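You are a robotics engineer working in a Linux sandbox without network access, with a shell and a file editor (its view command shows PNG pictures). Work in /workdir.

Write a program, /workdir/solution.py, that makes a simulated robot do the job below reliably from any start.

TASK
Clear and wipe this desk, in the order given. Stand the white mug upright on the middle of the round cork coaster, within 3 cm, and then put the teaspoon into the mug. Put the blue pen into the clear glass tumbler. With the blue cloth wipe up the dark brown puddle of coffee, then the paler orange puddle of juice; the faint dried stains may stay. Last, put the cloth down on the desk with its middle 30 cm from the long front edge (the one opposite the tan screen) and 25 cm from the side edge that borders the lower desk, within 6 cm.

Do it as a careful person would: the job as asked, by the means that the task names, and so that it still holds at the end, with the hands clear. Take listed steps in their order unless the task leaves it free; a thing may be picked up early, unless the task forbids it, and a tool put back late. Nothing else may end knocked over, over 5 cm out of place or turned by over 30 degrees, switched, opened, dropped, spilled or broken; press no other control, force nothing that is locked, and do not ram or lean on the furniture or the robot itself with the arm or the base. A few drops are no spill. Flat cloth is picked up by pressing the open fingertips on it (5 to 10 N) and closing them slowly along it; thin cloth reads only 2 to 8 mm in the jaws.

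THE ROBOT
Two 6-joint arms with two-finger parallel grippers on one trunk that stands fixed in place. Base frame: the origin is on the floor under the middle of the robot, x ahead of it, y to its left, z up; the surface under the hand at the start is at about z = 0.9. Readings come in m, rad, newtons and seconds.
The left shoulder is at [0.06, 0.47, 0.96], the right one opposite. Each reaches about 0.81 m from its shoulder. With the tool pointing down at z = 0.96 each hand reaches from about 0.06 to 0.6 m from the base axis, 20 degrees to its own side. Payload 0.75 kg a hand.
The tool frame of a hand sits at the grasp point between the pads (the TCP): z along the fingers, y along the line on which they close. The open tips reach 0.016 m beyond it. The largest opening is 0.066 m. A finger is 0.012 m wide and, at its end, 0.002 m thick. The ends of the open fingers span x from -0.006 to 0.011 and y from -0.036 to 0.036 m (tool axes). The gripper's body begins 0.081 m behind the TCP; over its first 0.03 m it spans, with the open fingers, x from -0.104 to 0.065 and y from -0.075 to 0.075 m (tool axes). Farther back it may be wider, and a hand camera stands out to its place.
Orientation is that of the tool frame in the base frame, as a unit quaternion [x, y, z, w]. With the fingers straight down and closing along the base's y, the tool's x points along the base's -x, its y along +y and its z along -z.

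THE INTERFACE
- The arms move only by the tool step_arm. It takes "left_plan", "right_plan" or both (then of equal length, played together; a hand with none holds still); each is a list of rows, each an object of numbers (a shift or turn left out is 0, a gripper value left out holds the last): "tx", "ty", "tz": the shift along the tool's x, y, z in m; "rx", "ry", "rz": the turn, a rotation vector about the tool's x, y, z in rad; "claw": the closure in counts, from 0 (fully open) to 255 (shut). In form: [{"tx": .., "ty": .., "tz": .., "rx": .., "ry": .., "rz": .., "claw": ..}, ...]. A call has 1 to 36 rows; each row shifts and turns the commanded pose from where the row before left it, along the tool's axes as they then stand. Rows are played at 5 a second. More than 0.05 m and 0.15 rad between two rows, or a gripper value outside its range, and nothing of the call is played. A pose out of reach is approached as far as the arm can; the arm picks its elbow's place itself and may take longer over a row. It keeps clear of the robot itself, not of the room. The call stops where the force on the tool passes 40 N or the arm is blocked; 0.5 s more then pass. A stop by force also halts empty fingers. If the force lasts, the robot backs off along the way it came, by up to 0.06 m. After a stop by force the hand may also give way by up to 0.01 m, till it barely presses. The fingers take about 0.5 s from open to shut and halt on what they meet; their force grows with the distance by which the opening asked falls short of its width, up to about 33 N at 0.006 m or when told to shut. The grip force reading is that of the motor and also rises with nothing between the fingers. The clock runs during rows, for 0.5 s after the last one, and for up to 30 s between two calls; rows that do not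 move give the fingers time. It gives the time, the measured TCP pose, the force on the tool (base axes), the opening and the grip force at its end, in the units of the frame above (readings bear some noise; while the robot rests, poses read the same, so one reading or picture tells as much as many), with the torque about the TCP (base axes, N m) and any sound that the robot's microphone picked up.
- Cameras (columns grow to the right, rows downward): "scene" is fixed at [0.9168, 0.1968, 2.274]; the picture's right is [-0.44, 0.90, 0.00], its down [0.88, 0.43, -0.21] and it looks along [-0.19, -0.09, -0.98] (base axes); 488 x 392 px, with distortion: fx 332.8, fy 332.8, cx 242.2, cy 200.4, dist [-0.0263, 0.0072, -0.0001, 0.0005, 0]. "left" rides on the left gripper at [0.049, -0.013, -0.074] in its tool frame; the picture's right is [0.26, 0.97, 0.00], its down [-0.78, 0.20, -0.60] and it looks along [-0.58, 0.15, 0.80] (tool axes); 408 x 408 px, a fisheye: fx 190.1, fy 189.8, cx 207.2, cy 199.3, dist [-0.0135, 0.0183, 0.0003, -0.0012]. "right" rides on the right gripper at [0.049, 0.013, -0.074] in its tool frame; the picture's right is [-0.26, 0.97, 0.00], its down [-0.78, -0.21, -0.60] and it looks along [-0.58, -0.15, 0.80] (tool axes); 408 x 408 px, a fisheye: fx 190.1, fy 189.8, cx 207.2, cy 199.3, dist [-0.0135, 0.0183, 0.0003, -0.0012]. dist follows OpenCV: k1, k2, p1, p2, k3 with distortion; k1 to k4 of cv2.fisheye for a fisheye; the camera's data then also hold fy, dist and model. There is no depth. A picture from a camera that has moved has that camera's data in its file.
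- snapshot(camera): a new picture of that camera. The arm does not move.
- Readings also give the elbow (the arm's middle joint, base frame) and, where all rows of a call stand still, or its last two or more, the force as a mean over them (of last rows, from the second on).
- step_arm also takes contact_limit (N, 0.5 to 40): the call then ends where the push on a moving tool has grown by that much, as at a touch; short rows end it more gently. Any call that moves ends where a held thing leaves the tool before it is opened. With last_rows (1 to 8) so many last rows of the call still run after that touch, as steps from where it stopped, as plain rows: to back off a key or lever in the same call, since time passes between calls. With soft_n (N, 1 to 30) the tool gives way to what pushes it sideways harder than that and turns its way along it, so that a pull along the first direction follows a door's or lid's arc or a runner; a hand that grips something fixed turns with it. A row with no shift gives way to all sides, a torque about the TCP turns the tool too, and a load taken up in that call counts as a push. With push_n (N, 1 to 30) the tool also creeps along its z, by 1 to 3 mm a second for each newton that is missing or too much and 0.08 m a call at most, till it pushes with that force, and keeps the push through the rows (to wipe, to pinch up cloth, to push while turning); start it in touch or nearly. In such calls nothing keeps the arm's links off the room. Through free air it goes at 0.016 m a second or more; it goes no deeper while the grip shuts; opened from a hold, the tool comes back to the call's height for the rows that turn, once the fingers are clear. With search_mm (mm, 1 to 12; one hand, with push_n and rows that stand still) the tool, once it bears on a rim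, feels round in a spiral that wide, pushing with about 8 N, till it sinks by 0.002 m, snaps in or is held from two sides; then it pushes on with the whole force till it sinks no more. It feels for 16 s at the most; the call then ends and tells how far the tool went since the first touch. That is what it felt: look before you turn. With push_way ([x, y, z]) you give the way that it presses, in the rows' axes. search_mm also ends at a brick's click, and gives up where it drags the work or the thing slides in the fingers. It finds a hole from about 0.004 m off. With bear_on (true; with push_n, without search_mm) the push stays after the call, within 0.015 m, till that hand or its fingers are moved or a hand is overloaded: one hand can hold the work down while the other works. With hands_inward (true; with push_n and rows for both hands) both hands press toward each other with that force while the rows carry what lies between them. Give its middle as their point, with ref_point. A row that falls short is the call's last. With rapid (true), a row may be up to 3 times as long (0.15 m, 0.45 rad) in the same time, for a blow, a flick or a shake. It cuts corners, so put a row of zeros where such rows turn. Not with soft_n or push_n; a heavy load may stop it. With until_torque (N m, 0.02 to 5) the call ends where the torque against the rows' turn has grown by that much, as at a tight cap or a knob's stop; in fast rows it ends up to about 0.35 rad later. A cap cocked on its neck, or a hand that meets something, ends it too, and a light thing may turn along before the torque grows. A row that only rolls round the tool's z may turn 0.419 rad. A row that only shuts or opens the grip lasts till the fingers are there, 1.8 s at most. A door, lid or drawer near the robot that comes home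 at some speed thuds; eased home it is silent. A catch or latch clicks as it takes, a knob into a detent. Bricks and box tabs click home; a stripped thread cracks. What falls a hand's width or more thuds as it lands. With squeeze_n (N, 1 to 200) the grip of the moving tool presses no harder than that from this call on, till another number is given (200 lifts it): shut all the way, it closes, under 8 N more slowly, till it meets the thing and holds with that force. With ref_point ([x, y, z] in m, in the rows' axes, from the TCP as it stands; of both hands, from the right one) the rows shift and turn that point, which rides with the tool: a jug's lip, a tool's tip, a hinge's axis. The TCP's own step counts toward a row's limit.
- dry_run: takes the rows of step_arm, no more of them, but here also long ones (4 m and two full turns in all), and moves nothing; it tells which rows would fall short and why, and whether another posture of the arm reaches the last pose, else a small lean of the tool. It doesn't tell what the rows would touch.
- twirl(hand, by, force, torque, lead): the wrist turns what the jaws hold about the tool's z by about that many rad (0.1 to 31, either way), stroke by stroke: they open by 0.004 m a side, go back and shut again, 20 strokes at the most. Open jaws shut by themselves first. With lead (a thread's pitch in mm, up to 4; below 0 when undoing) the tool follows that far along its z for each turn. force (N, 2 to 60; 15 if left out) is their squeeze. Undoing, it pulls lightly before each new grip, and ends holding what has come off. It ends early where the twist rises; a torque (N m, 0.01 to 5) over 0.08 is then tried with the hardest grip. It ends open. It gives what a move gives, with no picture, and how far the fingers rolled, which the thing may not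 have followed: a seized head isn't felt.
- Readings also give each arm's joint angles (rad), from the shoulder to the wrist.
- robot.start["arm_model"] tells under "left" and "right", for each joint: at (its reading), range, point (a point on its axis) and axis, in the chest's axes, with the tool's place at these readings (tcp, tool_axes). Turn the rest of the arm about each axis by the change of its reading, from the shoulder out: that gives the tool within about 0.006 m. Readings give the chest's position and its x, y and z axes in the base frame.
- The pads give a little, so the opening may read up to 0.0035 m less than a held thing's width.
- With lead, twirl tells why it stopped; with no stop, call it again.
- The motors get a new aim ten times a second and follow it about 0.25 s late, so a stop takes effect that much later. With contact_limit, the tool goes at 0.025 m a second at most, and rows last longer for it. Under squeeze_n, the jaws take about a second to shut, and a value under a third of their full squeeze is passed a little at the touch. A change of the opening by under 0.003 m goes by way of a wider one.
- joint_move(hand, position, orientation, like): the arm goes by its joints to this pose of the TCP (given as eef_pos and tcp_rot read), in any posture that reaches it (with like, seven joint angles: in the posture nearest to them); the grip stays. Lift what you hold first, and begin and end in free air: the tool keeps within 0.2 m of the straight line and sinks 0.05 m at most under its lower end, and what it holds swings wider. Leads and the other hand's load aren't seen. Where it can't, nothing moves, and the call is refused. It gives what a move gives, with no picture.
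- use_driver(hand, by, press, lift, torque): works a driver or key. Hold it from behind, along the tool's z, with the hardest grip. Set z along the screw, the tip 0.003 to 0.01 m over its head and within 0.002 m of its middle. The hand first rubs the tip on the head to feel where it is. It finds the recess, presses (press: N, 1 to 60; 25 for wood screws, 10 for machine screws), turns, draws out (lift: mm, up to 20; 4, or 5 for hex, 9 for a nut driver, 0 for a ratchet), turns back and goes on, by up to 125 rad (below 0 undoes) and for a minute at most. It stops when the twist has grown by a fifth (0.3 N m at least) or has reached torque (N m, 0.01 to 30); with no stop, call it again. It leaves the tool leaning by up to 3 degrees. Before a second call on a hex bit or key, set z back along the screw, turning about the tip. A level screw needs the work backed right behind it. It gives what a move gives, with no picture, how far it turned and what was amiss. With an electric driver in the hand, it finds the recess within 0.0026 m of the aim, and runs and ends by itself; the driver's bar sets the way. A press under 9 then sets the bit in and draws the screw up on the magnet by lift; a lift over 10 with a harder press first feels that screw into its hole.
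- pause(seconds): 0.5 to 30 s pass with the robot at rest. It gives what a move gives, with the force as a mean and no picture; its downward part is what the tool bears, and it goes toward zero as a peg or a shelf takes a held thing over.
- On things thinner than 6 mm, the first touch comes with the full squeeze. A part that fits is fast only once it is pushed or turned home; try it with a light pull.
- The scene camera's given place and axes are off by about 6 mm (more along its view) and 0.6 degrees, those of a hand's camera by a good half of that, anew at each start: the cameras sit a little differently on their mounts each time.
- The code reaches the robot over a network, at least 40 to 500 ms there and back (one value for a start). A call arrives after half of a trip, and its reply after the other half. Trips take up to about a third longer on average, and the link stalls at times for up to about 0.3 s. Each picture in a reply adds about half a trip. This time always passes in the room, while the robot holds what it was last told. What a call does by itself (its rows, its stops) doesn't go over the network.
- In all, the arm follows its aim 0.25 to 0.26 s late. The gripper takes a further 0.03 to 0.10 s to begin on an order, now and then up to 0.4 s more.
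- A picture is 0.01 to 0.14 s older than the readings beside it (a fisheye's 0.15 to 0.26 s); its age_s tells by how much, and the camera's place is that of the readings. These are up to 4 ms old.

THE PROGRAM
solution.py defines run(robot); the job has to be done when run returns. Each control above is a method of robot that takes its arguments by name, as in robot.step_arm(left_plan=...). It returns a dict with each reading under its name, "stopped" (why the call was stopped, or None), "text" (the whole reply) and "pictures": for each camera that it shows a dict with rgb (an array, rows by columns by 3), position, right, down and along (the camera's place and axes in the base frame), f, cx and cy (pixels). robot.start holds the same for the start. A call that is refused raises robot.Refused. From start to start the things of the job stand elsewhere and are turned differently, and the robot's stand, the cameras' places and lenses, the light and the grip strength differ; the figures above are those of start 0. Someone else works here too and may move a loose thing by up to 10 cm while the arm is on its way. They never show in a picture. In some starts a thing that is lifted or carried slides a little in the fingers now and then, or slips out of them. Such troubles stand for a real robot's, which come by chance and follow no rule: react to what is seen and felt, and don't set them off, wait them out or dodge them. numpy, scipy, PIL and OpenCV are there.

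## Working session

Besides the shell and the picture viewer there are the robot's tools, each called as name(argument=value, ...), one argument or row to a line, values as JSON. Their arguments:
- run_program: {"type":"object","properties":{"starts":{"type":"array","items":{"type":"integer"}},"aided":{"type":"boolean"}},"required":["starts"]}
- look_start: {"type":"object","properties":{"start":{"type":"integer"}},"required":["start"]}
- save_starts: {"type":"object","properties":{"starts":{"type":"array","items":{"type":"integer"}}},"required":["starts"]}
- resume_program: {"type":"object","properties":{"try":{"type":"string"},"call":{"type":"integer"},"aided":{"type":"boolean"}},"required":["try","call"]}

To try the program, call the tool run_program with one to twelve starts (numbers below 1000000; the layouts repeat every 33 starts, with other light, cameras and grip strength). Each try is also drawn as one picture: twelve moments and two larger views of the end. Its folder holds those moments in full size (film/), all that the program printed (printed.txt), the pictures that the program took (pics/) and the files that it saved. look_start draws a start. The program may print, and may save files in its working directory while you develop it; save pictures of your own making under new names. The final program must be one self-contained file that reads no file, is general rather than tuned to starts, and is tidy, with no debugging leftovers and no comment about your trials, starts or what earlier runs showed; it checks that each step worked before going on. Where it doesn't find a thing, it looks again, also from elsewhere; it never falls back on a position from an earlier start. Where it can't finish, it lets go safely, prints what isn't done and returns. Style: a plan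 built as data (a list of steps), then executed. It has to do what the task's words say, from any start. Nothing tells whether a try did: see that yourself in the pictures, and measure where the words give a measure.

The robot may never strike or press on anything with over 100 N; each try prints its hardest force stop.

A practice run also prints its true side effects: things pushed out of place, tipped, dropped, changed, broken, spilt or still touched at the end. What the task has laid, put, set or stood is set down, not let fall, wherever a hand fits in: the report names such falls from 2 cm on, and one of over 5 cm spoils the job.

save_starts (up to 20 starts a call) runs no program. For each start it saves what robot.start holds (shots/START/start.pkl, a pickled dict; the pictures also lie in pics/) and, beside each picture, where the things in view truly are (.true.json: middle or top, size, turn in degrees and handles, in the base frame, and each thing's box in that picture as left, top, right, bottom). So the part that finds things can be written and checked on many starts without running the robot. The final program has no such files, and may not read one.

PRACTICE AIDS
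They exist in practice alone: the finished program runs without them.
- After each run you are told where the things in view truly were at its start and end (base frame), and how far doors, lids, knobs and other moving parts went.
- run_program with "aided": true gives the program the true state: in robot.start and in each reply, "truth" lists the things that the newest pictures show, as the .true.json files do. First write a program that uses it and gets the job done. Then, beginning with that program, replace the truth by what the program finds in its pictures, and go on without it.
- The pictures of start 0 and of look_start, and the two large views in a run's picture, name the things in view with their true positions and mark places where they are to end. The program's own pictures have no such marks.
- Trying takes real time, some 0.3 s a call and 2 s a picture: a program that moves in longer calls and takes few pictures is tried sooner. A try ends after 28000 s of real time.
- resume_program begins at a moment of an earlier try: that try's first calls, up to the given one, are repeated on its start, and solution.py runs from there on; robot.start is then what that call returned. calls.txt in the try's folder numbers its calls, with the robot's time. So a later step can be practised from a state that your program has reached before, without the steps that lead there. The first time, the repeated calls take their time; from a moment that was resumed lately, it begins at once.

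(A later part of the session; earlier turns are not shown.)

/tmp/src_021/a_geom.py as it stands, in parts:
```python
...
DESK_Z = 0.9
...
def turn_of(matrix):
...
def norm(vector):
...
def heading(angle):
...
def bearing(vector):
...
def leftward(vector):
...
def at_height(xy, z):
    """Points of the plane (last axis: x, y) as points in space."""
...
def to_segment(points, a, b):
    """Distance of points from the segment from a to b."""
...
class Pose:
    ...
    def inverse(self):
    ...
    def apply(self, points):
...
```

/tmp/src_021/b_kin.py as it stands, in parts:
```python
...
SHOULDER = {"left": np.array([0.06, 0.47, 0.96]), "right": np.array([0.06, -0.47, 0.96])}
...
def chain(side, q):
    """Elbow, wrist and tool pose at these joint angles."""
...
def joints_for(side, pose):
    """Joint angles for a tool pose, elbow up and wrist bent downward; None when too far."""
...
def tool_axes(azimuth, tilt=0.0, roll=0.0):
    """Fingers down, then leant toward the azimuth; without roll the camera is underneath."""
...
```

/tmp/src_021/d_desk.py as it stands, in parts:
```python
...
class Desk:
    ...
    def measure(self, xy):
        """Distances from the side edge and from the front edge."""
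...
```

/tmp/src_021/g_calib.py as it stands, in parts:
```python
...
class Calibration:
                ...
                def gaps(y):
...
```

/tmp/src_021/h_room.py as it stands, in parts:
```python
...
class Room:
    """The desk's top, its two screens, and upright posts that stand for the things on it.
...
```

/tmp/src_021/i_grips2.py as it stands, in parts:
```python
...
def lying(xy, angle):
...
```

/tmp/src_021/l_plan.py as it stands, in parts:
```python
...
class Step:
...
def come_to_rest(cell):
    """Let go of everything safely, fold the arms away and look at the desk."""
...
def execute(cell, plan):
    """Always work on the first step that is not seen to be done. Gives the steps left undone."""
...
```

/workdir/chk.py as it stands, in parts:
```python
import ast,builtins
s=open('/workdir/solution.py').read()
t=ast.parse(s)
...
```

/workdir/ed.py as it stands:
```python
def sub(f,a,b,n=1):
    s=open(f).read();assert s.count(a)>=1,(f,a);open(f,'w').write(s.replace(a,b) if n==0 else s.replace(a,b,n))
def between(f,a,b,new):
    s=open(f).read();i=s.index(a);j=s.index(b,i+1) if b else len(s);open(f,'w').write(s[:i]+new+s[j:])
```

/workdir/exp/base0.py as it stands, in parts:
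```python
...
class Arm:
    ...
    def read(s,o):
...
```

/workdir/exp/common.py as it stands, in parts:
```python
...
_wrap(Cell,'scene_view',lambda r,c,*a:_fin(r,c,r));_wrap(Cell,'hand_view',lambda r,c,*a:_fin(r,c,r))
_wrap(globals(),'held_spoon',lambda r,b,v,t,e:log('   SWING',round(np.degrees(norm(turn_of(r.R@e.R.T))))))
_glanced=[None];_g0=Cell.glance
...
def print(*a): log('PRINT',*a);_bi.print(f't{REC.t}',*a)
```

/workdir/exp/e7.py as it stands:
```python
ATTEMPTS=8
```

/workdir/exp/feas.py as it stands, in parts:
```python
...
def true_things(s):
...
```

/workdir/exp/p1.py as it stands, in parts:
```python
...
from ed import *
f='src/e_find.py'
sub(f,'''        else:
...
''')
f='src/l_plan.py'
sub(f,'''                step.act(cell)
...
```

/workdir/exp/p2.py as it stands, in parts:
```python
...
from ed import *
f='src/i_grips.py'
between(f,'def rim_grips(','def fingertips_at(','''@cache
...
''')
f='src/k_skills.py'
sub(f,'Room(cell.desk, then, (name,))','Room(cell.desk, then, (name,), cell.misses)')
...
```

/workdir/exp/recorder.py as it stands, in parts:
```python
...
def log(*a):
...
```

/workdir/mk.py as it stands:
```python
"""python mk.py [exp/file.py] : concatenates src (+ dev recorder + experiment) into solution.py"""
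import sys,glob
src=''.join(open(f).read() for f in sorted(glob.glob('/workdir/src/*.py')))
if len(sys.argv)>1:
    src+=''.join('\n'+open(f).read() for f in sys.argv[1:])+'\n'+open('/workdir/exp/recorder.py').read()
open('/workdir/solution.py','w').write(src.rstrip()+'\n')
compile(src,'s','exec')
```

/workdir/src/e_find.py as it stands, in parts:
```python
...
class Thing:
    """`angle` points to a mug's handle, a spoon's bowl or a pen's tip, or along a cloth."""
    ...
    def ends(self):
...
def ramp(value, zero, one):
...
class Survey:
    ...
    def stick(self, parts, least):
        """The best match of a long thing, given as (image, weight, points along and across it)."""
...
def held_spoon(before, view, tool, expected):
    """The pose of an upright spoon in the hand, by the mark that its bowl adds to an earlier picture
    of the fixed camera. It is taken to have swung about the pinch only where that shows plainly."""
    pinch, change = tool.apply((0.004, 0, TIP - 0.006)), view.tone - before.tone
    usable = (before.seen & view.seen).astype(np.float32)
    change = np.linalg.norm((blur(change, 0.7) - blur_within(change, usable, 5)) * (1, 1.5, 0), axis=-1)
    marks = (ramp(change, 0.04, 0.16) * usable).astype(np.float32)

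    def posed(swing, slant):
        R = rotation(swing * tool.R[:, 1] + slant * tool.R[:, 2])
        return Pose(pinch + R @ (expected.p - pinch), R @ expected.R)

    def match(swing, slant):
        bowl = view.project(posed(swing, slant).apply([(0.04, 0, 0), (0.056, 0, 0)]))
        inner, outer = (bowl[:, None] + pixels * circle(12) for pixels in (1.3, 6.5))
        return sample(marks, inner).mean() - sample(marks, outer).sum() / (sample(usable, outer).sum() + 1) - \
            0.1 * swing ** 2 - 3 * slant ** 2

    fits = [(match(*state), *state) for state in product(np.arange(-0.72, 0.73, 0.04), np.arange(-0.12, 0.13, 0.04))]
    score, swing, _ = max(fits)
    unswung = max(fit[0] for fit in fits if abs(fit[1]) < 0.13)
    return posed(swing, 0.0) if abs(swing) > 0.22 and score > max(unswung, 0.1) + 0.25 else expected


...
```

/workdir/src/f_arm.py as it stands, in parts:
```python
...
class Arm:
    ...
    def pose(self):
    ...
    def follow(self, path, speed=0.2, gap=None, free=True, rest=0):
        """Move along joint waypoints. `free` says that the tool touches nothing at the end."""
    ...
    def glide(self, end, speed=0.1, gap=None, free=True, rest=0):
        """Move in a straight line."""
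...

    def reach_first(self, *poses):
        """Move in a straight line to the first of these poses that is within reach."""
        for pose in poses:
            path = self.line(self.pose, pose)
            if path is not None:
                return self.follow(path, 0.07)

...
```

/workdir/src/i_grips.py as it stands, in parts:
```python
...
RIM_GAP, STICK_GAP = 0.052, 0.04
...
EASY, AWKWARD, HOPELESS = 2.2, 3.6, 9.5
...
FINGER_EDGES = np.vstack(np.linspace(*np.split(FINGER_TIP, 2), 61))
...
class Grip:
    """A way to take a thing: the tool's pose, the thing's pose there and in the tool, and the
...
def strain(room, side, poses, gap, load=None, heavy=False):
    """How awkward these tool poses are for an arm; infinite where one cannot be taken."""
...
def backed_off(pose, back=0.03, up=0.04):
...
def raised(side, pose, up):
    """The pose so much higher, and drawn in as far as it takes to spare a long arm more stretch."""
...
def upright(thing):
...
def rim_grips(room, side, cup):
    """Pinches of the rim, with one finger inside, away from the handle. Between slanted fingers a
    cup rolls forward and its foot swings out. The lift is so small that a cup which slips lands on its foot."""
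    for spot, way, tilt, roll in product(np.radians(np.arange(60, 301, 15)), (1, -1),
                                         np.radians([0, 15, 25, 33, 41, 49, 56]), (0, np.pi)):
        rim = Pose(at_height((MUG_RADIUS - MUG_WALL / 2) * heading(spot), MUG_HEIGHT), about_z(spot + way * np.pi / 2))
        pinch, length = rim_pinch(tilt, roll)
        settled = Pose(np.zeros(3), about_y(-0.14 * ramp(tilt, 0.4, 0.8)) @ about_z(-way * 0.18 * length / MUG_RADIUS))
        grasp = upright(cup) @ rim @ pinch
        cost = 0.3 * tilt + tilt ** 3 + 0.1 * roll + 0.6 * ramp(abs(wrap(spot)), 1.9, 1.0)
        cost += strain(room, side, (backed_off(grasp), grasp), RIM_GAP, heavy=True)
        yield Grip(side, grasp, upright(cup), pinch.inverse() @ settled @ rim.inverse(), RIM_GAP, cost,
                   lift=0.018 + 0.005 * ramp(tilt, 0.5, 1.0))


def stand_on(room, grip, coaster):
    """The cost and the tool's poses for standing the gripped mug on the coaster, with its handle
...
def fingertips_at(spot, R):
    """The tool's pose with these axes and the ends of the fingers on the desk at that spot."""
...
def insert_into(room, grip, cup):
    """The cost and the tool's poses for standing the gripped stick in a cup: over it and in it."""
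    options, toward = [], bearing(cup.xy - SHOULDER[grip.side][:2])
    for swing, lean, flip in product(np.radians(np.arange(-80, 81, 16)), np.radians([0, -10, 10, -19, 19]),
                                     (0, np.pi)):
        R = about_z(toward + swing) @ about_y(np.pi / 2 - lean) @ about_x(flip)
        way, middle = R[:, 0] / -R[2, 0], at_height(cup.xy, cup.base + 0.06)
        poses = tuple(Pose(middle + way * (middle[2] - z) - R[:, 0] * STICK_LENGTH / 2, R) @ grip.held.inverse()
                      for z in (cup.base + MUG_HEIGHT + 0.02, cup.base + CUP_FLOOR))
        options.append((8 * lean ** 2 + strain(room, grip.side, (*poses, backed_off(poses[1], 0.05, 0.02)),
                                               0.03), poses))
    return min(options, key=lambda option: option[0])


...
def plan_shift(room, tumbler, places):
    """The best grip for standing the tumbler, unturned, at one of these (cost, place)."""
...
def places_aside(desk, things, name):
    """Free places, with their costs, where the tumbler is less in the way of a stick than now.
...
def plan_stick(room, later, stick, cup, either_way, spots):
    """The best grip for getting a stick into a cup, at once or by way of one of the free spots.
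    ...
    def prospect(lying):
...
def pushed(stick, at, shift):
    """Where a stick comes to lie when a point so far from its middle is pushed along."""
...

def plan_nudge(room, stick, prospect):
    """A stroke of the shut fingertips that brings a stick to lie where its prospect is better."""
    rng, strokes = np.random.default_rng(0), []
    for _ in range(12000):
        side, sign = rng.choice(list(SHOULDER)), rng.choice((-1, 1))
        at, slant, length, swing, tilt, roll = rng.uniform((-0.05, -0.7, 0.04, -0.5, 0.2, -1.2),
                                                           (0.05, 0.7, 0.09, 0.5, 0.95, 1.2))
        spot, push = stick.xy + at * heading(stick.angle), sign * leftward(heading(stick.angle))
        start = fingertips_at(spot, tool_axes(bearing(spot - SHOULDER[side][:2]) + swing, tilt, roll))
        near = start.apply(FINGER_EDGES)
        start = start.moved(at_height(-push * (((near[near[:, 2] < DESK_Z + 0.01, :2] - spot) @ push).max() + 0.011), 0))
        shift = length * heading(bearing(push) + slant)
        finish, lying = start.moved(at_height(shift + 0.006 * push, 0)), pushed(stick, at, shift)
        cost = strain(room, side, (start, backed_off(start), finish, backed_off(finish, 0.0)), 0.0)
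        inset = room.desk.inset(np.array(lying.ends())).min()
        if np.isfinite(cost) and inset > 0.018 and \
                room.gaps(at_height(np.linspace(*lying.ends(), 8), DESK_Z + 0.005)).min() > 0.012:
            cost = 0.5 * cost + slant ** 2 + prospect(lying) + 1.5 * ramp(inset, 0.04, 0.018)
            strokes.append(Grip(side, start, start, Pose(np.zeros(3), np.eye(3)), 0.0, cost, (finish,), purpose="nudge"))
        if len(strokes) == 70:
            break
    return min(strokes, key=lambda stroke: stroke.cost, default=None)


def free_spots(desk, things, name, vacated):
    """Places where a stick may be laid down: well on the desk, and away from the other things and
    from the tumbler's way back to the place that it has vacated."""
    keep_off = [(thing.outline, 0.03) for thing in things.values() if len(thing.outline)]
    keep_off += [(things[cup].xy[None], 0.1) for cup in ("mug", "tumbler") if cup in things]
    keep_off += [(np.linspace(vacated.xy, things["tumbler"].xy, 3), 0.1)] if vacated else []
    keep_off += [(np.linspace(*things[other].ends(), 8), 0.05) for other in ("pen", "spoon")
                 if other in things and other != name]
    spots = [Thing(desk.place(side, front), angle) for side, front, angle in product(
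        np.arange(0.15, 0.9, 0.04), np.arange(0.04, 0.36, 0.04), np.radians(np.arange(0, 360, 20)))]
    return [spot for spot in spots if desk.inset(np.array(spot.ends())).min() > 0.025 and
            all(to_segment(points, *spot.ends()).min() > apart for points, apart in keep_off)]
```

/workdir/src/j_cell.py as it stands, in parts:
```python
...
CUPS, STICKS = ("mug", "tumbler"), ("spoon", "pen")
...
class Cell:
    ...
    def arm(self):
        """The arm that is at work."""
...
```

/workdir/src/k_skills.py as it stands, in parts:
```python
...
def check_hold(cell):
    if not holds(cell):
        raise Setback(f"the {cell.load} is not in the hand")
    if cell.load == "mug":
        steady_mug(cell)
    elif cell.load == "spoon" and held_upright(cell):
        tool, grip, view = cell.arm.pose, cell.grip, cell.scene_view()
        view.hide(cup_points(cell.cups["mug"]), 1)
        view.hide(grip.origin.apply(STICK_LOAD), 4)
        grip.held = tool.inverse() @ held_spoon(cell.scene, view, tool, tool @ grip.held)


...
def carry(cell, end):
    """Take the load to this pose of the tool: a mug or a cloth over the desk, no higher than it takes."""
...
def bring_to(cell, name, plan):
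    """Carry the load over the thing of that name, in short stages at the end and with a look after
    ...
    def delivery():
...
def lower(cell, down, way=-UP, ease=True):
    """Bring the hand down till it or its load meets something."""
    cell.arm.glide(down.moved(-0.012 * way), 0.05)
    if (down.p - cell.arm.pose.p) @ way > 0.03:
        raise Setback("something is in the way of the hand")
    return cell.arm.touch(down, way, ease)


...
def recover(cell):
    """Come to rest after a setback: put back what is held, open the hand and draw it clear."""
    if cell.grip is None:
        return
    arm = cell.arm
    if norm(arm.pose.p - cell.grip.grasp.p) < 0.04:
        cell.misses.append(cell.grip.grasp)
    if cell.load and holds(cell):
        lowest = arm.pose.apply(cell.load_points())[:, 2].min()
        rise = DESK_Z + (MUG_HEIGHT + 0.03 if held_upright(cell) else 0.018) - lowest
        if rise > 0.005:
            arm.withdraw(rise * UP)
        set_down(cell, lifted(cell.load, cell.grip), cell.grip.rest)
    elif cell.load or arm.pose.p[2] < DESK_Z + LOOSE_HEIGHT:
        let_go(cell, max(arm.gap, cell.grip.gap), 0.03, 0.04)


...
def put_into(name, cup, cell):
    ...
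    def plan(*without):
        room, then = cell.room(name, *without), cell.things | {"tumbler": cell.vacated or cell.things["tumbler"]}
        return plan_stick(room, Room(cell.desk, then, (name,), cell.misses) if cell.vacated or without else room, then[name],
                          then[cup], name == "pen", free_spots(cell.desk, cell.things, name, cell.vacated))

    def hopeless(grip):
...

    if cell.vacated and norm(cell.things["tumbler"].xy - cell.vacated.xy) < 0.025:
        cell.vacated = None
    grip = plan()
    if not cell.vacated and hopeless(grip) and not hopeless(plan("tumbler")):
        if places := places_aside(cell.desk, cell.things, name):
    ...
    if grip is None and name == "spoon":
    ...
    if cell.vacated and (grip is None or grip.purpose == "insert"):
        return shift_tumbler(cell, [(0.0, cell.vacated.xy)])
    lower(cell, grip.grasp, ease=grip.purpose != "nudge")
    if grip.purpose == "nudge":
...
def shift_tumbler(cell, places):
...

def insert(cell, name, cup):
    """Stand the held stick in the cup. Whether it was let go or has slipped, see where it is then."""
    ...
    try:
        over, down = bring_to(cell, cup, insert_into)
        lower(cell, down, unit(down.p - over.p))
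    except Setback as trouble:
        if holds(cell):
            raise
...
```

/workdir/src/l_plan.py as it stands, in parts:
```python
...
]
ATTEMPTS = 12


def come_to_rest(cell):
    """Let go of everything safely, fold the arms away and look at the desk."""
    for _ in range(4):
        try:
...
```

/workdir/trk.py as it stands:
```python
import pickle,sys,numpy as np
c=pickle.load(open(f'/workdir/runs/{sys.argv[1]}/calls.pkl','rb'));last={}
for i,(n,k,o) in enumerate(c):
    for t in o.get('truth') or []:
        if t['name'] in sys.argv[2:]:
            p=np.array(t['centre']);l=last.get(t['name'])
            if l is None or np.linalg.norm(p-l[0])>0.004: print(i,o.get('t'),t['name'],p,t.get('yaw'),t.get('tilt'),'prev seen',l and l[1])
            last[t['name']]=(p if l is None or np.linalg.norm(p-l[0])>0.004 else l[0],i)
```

```bash
cd /workdir && cp -r src /tmp/src_022 && cat > /tmp/e1.py <<'E'
import sys;sys.path.insert(0,'/workdir')
from ed import *
G,K,E,L='src/i_grips.py','src/k_skills.py','src/e_find.py','src/l_plan.py'
between(G,'def plan_nudge(','def free_spots(','''def plan_nudge(room, stick, prospect):
    """A stroke of the shut fingertips that brings a stick to lie where its prospect is better, also if
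    it goes somewhat otherwise. At the limit of reach the fingers come down `close` upon the stick."""
    def outlook(lying):
        inset = room.desk.inset(np.array(lying.ends())).min()
        gap = room.gaps(at_height(np.linspace(*lying.ends(), 8), DESK_Z + 0.005)).min()
        return np.inf if inset < 0.018 or gap < min(0.012, now - 0.002) else \\
            prospect(lying) + 1.5 * ramp(inset, 0.04, 0.018) + 1.5 * ramp(gap, 0.04, 0.0)

    def stroke(side, sign, at, slant, length, swing, tilt, roll, close):
        spot, push = stick.xy + at * heading(stick.angle), sign * leftward(heading(stick.angle))
        start = fingertips_at(spot, tool_axes(bearing(spot - SHOULDER[side][:2]) + swing, tilt, roll))
        edges = start.apply(FINGER_EDGES)
        ahead = ((edges[edges[:, 2] < DESK_Z + 0.01 - 0.007 * close, :2] - spot) @ push).max()
        start = start.moved(at_height(-push * (ahead + 0.011 - 0.005 * close), 0))
        shift = length * heading(bearing(push) + slant)
        finish = start.moved(at_height(shift + 0.006 * push, 0))
        cost = 0.5 * strain(room, side, (start, backed_off(start), finish, backed_off(finish, 0.0)), 0.0)
        for off, share in ((-0.006, 0.8), (0.006, 0.8), (0.0, 1.15)):
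            cost += outlook(pushed(stick, at + off, share * shift)) / 3 if np.isfinite(cost) else 0
        cost += slant ** 2 + 1.5 * close + ramp(abs(at), 0.045, 0.062)
        return Grip(side, start, start, Pose(np.zeros(3), np.eye(3)), 0.0, cost, (finish,), purpose="nudge")

    now = room.gaps(at_height(np.linspace(*stick.ends(), 8), DESK_Z + 0.005)).min()
    low, high = np.array([(-0.062, -0.7, 0.035, -0.5, 0.2, -1.2, 0.0), (0.062, 0.7, 0.09, 0.5, 0.92, 1.2, 1.0)])
    rng, found = np.random.default_rng(0), []
    for draw in range(12000):
        if len(found) < 50 and not (found and draw > 9000):
            side, sign, shares = rng.choice(list(SHOULDER)), rng.choice((-1, 1)), rng.uniform(-0.15, 1.15, 7)
        else:
            _, side, sign, shares = min(found, key=lambda option: option[0].cost)
            shares = shares + rng.normal(0, 0.15, 7) * (rng.random(7) < 0.5)
        shares = shares.clip(0, 1)
        if np.isfinite((grip := stroke(side, sign, *low + shares * (high - low))).cost):
            found.append((grip, side, sign, shares))
        if len(found) == 90:
            break
    return min((option[0] for option in found), key=lambda grip: grip.cost, default=None)


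''')
sub(G,'''        cost += strain(room, side, (backed_off(grasp), grasp), RIM_GAP, heavy=True)
        yield Grip(side, grasp, upright(cup), pinch.inverse() @ settled @ rim.inverse(), RIM_GAP, cost,
                   lift=0.018 + 0.005 * ramp(tilt, 0.5, 1.0))
''','''        cost += strain(room, side, (backed_off(grasp), grasp), RIM_GAP, heavy=True)
        grip = Grip(side, grasp, upright(cup), pinch.inverse() @ settled @ rim.inverse(), RIM_GAP, cost,
                    lift=0.018 + 0.005 * ramp(tilt, 0.5, 1.0))
        if np.isfinite(cost) and np.isfinite(strain(room, side, (grip.rest, raised(side, grip.rest, grip.lift)), 0.01)):
            yield grip
''',1)
sub(G,'''        options.append((8 * lean ** 2 + strain(room, grip.side, (*poses, backed_off(poses[1], 0.05, 0.02)),
                                               0.03), poses))''','''        cost = strain(room, grip.side, (*poses, backed_off(poses[1], 0.05, 0.02)), 0.03)
        options.append((cost + 8 * lean ** 2 + 0.01 * swing, poses))''',1)
sub(E,'''    of the fixed camera. It is taken to have swung about the pinch only where that shows plainly."""''','''    of the fixed camera, where that plainly shows it to have swung about the pinch; else None."""''',1)
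sub(E,'+ 0.25 else expected','+ 0.25 else None',1)
sub(K,'''        grip.held = tool.inverse() @ held_spoon(cell.scene, view, tool, tool @ grip.held)
''','''        if swung := held_spoon(cell.scene, view, tool, tool @ grip.held):
            grip.held = tool.inverse() @ swung
''',1)
sub(K,'''    cell.arm.glide(down.moved(-0.012 * way), 0.05)
    if (down''','''    cell.arm.reach_first(down.moved(-0.012 * way), raised(cell.grip.side, down, 0.012), speed=0.05)
    if (down''',1)
sub(K,'''    if norm(arm.pose.p - cell.grip.grasp.p) < 0.04:
        cell.misses.append(cell.grip.grasp)
''','''    if norm(arm.pose.p - cell.grip.grasp.p) < 0.08:
        cell.misses.append(cell.grip.grasp)
''',1)
sub(K,'''        over, down = bring_to(cell, cup, insert_into)
        lower(''','''        over, down = bring_to(cell, cup, insert_into)
        if np.abs(joints_for(cell.grip.side, over) - cell.arm.q).max() > 0.08:
            carry(cell, over)
        lower(''',1)
sub('src/f_arm.py','''    def reach_first(self, *poses):''','''    def reach_first(self, *poses, speed=0.07):''',1)
sub('src/f_arm.py','''self.follow(path, 0.07)''','''self.follow(path, speed)''',1)
sub(K,'''    if cell.vacated and norm(cell.things["tumbler"].xy - cell.vacated.xy) < 0.025:
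        cell.vacated = None
    grip = plan()
    if not cell.vacated and hopeless''','''    in_place, grip = tumbler_in_place(cell), plan()
    if in_place and hopeless''',1)
sub(K,'''        return shift_tumbler(cell, [(0.0, cell.vacated.xy)])
''','''        return return_tumbler(cell)
''',1)
sub(K,'''def insert(cell, name, cup):''','''def return_tumbler(cell):
    shift_tumbler(cell, [(0.0, cell.vacated.xy)])


def tumbler_in_place(cell):
    if cell.vacated and "tumbler" in cell.things and norm(cell.things["tumbler"].xy - cell.vacated.xy) < 0.025:
        cell.vacated = None
    return not cell.vacated


def insert(cell, name, cup):''',1)
sub(L,'''ATTEMPTS = 12
''','''ON_GIVING_UP = [Step("put the tumbler back", ("tumbler",), return_tumbler, tumbler_in_place)]
ATTEMPTS = 12
''',1)
sub(L,'''        come_to_rest(cell)
        print("Not done: "''','''        come_to_rest(cell)
        undone += execute(cell, ON_GIVING_UP)
        print("Not done: "''',1)
sub('exp/common.py',"log('   SWING',round(np.degrees(norm(turn_of(r.R@e.R.T)))))","log('   SWING',r and round(np.degrees(norm(turn_of(r.R@e.R.T)))))",1)
E
python /tmp/e1.py && python mk.py && python chk.py
cat > exp/chain.py <<'E'
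__name__="x";exec(open("/workdir/exp/feas.py").read())
def case(i):
    rng=np.random.default_rng(i);s=i%33;D,F=true_things(s)
    F['mug']=Thing(F['coaster'].xy+0.007,F['mug'].angle,base=0.906)
    name,cup=(('spoon','mug'),('pen','tumbler'))[int(rng.random()<0.45) if i<10000 else 1]
    if name=='pen': F.pop('spoon');F['mug'].filled=True
    moved=rng.random()<0.3 or i>=10000
    while i<20000:
        if moved: T=Thing(F[name].xy+rng.uniform(0.04,0.1)*heading(rng.uniform(0,7)),F[name].angle+rng.normal()*0.2)
        else: T=Thing(F[name].xy+rng.random()*(F[cup].xy-F[name].xy)+rng.normal(size=2)*0.04,rng.uniform(0,7))
        if D.inset(np.array(T.ends())).min()>0.0 and Room(D,F,(name,)).gaps(at_height(np.linspace(*T.ends(),15),0.905)).min()>(0.02 if moved else 0.004): F[name]=T;break
    else: F[name]=Thing(F[name].xy+rng.normal(size=2)*0.003,F[name].angle+rng.normal()*0.03)
    return D,F,name,cup,moved
def nudged(T,g,rng):
    e=g.grasp.apply(FINGER_EDGES);e=e[e[:,2]<DESK_Z+0.007,:2]+rng.normal(size=2)*0.003;sh=(g.delivery[-1].p-g.grasp.p)[:2]
    n=leftward(heading(T.angle));n=n*np.sign(n@sh);p=e[(e@n).argmax()];s=((T.xy-p)@n-0.005)/(sh@n)
    at=(p+s*sh-T.xy)@heading(T.angle)
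    return T if abs(at)>0.072 else pushed(T,at,(1-s)*sh*rng.uniform(0.8,1.1))
def chain_of(D,F,name,cup):
    F=dict(F);vac=None;o=[];rng=np.random.default_rng(1)
    for _ in range(11):
        def plan(*without):
            room,then=Room(D,F,(name,*without)),F|{'tumbler':vac or F['tumbler']}
            return plan_stick(room,Room(D,then,(name,)) if vac or without else room,then[name],then[cup],name=='pen',free_spots(D,F,name,vac))
        hop=lambda g:g is None or g.cost>HOPELESS
        g=plan()
        if not vac and hop(g) and not hop(plan('tumbler')) and (pl:=places_aside(D,F,name)):
            g=plan_shift(Room(D,F,('tumbler',)),F['tumbler'],pl)
            if g is None: return False,o+['noshift']
            vac=F['tumbler'];F['tumbler']=Thing((g.delivery[1]@g.held).p[:2]);o.append('aside');continue
        if vac and (g is None or g.purpose=='insert'): F['tumbler'],vac=vac,None;o.append('back');continue
        if g is None: return False,o+['none']
        o.append(f'{g.purpose[0]}{g.cost:.1f}')
        if g.purpose=='insert': return True,o
        if g.purpose=='relay': L=g.delivery[-1]@g.held;F[name]=Thing(L.p[:2],bearing(L.R[:,0])+np.pi*(g.origin.R[:2,0]@heading(F[name].angle)<0))
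        else: F[name]=nudged(F[name],g,rng)
    return False,o
if len(sys.argv)>1:
  for i in (range(int(sys.argv[1]),int(sys.argv[2])) if len(sys.argv)==3 else map(int,sys.argv[2].split(','))):
    D,F,name,cup,moved=case(i);t=time.time();ok,o=chain_of(D,F,name,cup)
    near=min(norm(e-s[:2]) for e in F[name].ends() for s in SHOULDER.values())
    print(i,i%33,name,'moved' if moved else 'slip','OK' if ok else 'FAIL',' '.join(o),f'| near {near:.3f} cupgap {min(to_segment(F[c].xy,*F[name].ends()) for c in CUPS)-0.039:.3f} {time.time()-t:.0f}s',flush=True)
E
B=$((33*700)); (timeout 550 python exp/chain.py x $((B+1)),$((B+7)),$((B+25)),$((B+31)),$((B+15)),$((B+33+1)) y > /tmp/c1.txt 2>&1 &) ; timeout 550 python exp/chain.py x $((B+33+7)),$((B+33+25)),$((B+33+31)),$((B+66+7)),$((B+66+25)),$((B+33+15)) y; sleep 5; cat /tmp/c1.txt
```

```text
undefined set()
unused {'run'}
Traceback (most recent call last):
  File "/workdir/exp/chain.py", line 40, in <module>
    D,F,name,cup,moved=case(i);t=time.time();ok,o=chain_of(D,F,name,cup)
                                                  ~~~~~~~~^^^^^^^^^^^^^^
  File "/workdir/exp/chain.py", line 26, in chain_of
    g=plan()
  File "/workdir/exp/chain.py", line 24, in plan
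    return plan_stick(room,Room(D,then,(name,)) if vac or without else room,then[name],then[cup],name=='pen',free_spots(D,F,name,vac))
  File "solution", line 1559, in plan_stick
  File "solution", line 1607, in plan_nudge
  File "solution", line 1587, in stroke
ValueError: zero-size array to reduction operation maximum which has no identityTraceback (most recent call last):
  File "/workdir/exp/chain.py", line 40, in <module>
    D,F,name,cup,moved=case(i);t=time.time();ok,o=chain_of(D,F,name,cup)
                                                  ~~~~~~~~^^^^^^^^^^^^^^
  File "/workdir/exp/chain.py", line 26, in chain_of
    g=plan()
  File "/workdir/exp/chain.py", line 24, in plan
    return plan_stick(room,Room(D,then,(name,)) if vac or without else room,then[name],then[cup],name=='pen',free_spots(D,F,name,vac))
  File "solution", line 1559, in plan_stick
  File "solution", line 1607, in plan_nudge
  File "solution", line 1587, in stroke
    return umr_maximum(a, axis, None, out, keepdims, initial, where)
ValueError: zero-size array to reduction operation maximum which has no identity
```

```bash
cd /workdir && grep -n "FINGER_TIP =" -A3 src/*.py && python - <<'E'
import sys;sys.path.insert(0,'/workdir')
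from ed import *
G='src/i_grips.py'
sub(G,'''        edges = start.apply(FINGER_EDGES)
        ahead = ((edges[edges[:, 2] < DESK_Z + 0.01 - 0.007 * close, :2] - spot) @ push).max()
''','''        edges = start.apply(np.vstack([FINGER_EDGES, FINGER_EDGES * (1, -1, 1)]))
        ahead = ((edges[edges[:, 2] < edges[:, 2].min() + 0.009 - 0.007 * close, :2] - spot) @ push).max()
''',1)
sub('exp/chain.py',"e=g.grasp.apply(FINGER_EDGES);e=e[e[:,2]<DESK_Z+0.007,:2]","e=g.grasp.apply(np.vstack([FINGER_EDGES,FINGER_EDGES*(1,-1,1)]));e=e[e[:,2]<e[:,2].min()+0.007,:2]",1)
E
python mk.py; B=$((33*700)); (timeout 550 python exp/chain.py x $((B+1)),$((B+7)),$((B+25)),$((B+31)),$((B+15)),$((B+33+1)) y > /tmp/c1.txt 2>&1 &) ; timeout 550 python exp/chain.py x $((B+33+7)),$((B+33+25)),$((B+33+31)),$((B+66+7)),$((B+66+25)),$((B+33+15)) y 2>&1 | tail; sleep 5; tail /tmp/c1.txt
```

```text
src/c_cam.py:163:FINGER_TIP = np.array([[x, y, z] for xs, depth, z in (((-0.0015, 0.009), 0.002, TIP),
src/c_cam.py-164-                                                      ((-0.01, 0.0225), 0.023, -0.045))
src/c_cam.py-165-                       for x in xs for y in (0, depth)])
src/c_cam.py-166-FINGER_ROOT = np.array([[x, y, z] for x in (-0.012, 0.025) for y in (0, 0.03)
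23140 7 pen moved OK n9.3 i1.5 | near 0.651 cupgap 0.029 6s
23158 25 pen moved OK n8.4 i1.0 | near 0.731 cupgap 0.079 5s
23164 31 pen moved OK aside r3.3 back i1.0 | near 0.657 cupgap 0.036 11s
23173 7 pen moved OK n9.3 i1.5 | near 0.649 cupgap 0.030 6s
23191 25 pen moved OK n8.4 i0.9 | near 0.730 cupgap 0.080 5s
23148 15 pen moved OK n7.8 r1.4 i0.8 | near 0.670 cupgap 0.039 5s
23101 1 pen moved OK aside n6.7 r1.8 back i0.9 | near 0.691 cupgap 0.090 17s
23107 7 pen moved OK r4.0 i1.2 | near 0.641 cupgap 0.037 2s
23125 25 pen moved OK n8.6 i0.8 | near 0.730 cupgap 0.080 5s
23131 31 pen moved OK aside r3.4 back i1.0 | near 0.658 cupgap 0.036 10s
23115 15 pen moved OK n8.3 r1.8 i0.8 | near 0.672 cupgap 0.044 5s
```

```bash
cd /workdir && python trk.py 022_start133 pen tumbler | cut -c1-120 | head; ls -d runs/*start64; python trk.py $(basename $(ls -d runs/*start64|tail -1)) pen tumbler | cut -c1-120 | head; (timeout 500 python exp/chain.py 10000 10060 > /tmp/c1.txt 2>&1 &) ; timeout 500 python exp/chain.py 10060 10120 > /tmp/c2.txt 2>&1; sleep 20; cat /tmp/c1.txt /tmp/c2.txt | wc -l;  cat /tmp/c1.txt /tmp/c2.txt | grep -E "FAIL| n[0-9]|aside"
```

```text
0 0.0 pen [0.649 0.065 0.905] 76.0 0 prev seen None
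0 0.0 tumbler [0.536 0.154 0.946] -136.0 0 prev seen None
123 239.2 tumbler [0.552 0.156 0.949] -117.0 5 prev seen 122
124 242.1 tumbler [0.537 0.156 0.948] -128.0 5 prev seen 123
125 245.7 tumbler [0.724 0.267 0.95 ] -129.0 5 prev seen 124
126 246.6 tumbler [0.728 0.265 0.954] -129.0 5 prev seen 125
127 248.3 tumbler [0.733 0.265 0.947] -128.0 2 prev seen 126
142 275.0 pen [0.721 0.077 0.904] 73.0 54 prev seen 141
177 323.7 tumbler [0.749 0.256 0.947] -152.0 2 prev seen 176
180 326.6 tumbler [0.744 0.258 0.946] -150.0 0 prev seen 179
runs/018_start64
runs/019_start64
0 0.0 pen [0.639 0.11  0.905] -144.0 0 prev seen None
0 0.0 tumbler [0.563 0.147 0.946] 132.0 0 prev seen None
82 156.8 tumbler [0.554 0.147 0.946] 145.0 1 prev seen 81
83 159.2 tumbler [0.562 0.147 0.953] 136.0 5 prev seen 82
84 162.3 tumbler [0.721 0.236 0.951] 131.0 9 prev seen 83
85 163.1 tumbler [0.724 0.235 0.956] 130.0 9 prev seen 84
86 164.8 tumbler [0.727 0.232 0.952] 128.0 11 prev seen 85
89 168.5 tumbler [0.733 0.232 0.949] 124.0 5 prev seen 88
90 170.5 tumbler [0.728 0.23  0.946] 119.0 0 prev seen 89
94 182.4 pen [0.67  0.052 0.905] -139.0 13 prev seen 93
120
10000 1 pen moved OK aside r3.2 back i0.9 | near 0.671 cupgap 0.053 14s
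10002 3 pen moved OK n8.1 r2.6 i1.3 | near 0.707 cupgap 0.071 7s
10024 25 pen moved FAIL none | near 0.771 cupgap 0.107 5s
10026 27 pen moved OK n7.8 i0.8 | near 0.611 cupgap 0.025 7s
10030 31 pen moved OK aside n7.5 r1.7 back i0.8 | near 0.713 cupgap 0.083 14s
10033 1 pen moved OK aside r2.3 back i0.9 | near 0.655 cupgap 0.043 11s
10040 8 pen moved OK n8.6 i0.8 | near 0.674 cupgap 0.060 5s
10047 15 pen moved OK n7.3 i0.8 | near 0.660 cupgap 0.061 4s
10053 21 pen moved OK n7.1 i0.9 | near 0.647 cupgap 0.038 4s
10057 25 pen moved OK n8.3 i1.1 | near 0.706 cupgap 0.060 5s
10058 26 pen moved OK n7.3 i1.1 | near 0.673 cupgap 0.021 4s
10060 28 pen moved OK n9.0 i1.7 | near 0.708 cupgap 0.127 7s
10062 30 pen moved OK n8.2 i1.8 | near 0.682 cupgap 0.027 4s
10063 31 pen moved OK aside n6.6 r1.8 back i0.8 | near 0.658 cupgap 0.025 15s
10066 1 pen moved FAIL none | near 0.729 cupgap 0.099 7s
10068 3 pen moved OK n8.1 i1.3 | near 0.680 cupgap 0.034 5s
10071 6 pen moved OK n7.3 i1.7 | near 0.663 cupgap 0.037 3s
10090 25 pen moved OK n8.1 i1.1 | near 0.697 cupgap 0.030 5s
10096 31 pen moved OK aside r2.5 back i1.1 | near 0.663 cupgap 0.058 10s
10097 32 pen moved OK n8.8 i0.7 | near 0.633 cupgap 0.045 7s
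10098 0 pen moved OK n7.7 i0.8 | near 0.628 cupgap 0.027 7s
10099 1 pen moved OK aside n9.4 r2.0 back i0.8 | near 0.751 cupgap 0.138 16s
10113 15 pen moved OK n6.2 i0.7 | near 0.625 cupgap 0.043 4s
```

```bash
cd /workdir && cat > /tmp/t.py <<'E'
import sys;sys.argv=sys.argv[:1]
exec(open('/workdir/exp/chain.py').read())
def go(s,xy,yaw,txy=None):
    D,F,name,cup,_=case(23100+s%33);D,F0=true_things(s);F=F0|{'mug':F['mug']};F.pop('spoon')
    F['pen']=Thing(np.array(xy),np.radians(yaw))
    print(s,min(norm(e-SHOULDER['left'][:2]) for e in F['pen'].ends()),chain_of(D,F,'pen','tumbler'))
go(1,(0.721,0.077),73);go(64,(0.67,0.052),-139)
D,F,name,cup,_=case(10066);print(F['pen'].xy,np.degrees(F['pen'].angle),F['tumbler'].xy,D.measure(F['pen'].xy))
for w in ((),('tumbler',)):
    room=Room(D,F,('pen',*w));g=plan_stick(room,Room(D,F,('pen',)) if w else room,F['pen'],F['tumbler'],True,free_spots(D,F,'pen',None));print(g and (g.purpose,g.cost))
print(len(places_aside(D,F,'pen')))
E
python /tmp/t.py
```

```text
1 0.7553792887084502 (False, ['none'])
64 0.7249472298420636 (True, ['aside', 'n8.1', 'r1.7', 'back', 'i1.1'])
[0.6869 0.0075] 68.61427480653334 [0.536 0.154] (np.float64(0.5911068312582403), np.float64(0.24023288664703044))
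None
None
13
```

```bash
cd /workdir && cat > /tmp/t.py <<'E'
import sys;sys.argv=sys.argv[:1]
exec(open('/workdir/exp/chain.py').read())
D,F,name,cup,_=case(10066);print({k:t.xy.round(3) for k,t in F.items()})
room=Room(D,F,('pen','tumbler'))
for side,b in (('left',-0.6),('right',0.62)):
  for roll in np.arange(-1.2,3.2,0.4):
    best=None
    for tilt in np.arange(0.6,1.1,0.02):
        for r in np.arange(0.70,0.80,0.002):
            s=fingertips_at(SHOULDER[side][:2]+r*heading(b),tool_axes(b,tilt,roll))
            if np.isfinite(strain(room,side,(s,backed_off(s)),0.0)):
                tip=norm(s.apply(FINGER_EDGES)[:8].mean(0)[:2]-SHOULDER[side][:2])
                if not best or tip>best[0]: best=(round(tip,3),round(np.degrees(tilt)))
    print(side,round(roll,1),best)
E
python /tmp/t.py
```

```text
{'mug': array([ 0.537, -0.119]), 'coaster': array([ 0.53 , -0.126]), 'pen': array([0.687, 0.008]), 'tumbler': array([0.536, 0.154]), 'cloth': array([ 0.377, -0.32 ])}
left -1.2 (0.759, 49)
left -0.8 (0.767, 53)
left -0.4 (0.763, 52)
left 0.0 (0.768, 53)
left 0.4 (0.764, 52)
left 0.8 (0.768, 53)
left 1.2 (0.76, 49)
left 1.6 (0.764, 50)
left 2.0 (0.76, 48)
left 2.4 (0.756, 47)
left 2.8 (0.743, 42)
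right -1.2 None
right -0.8 None
right -0.4 None
right 0.0 None
right 0.4 None
right 0.8 None
right 1.2 None
right 1.6 None
right 2.0 None
right 2.4 None
right 2.8 None
```

View /workdir/start0/pics/000_scene.png

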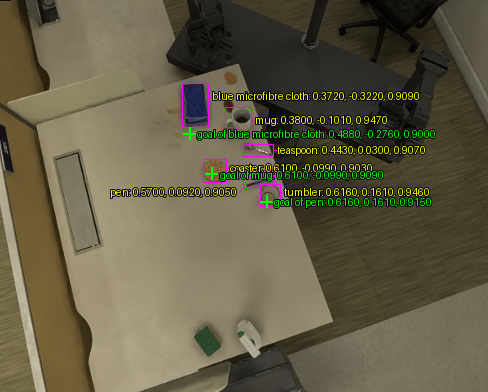

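```bash
cd /workdir && python mk.py exp/common.py exp/e7.py
```

```text
(no output)
```

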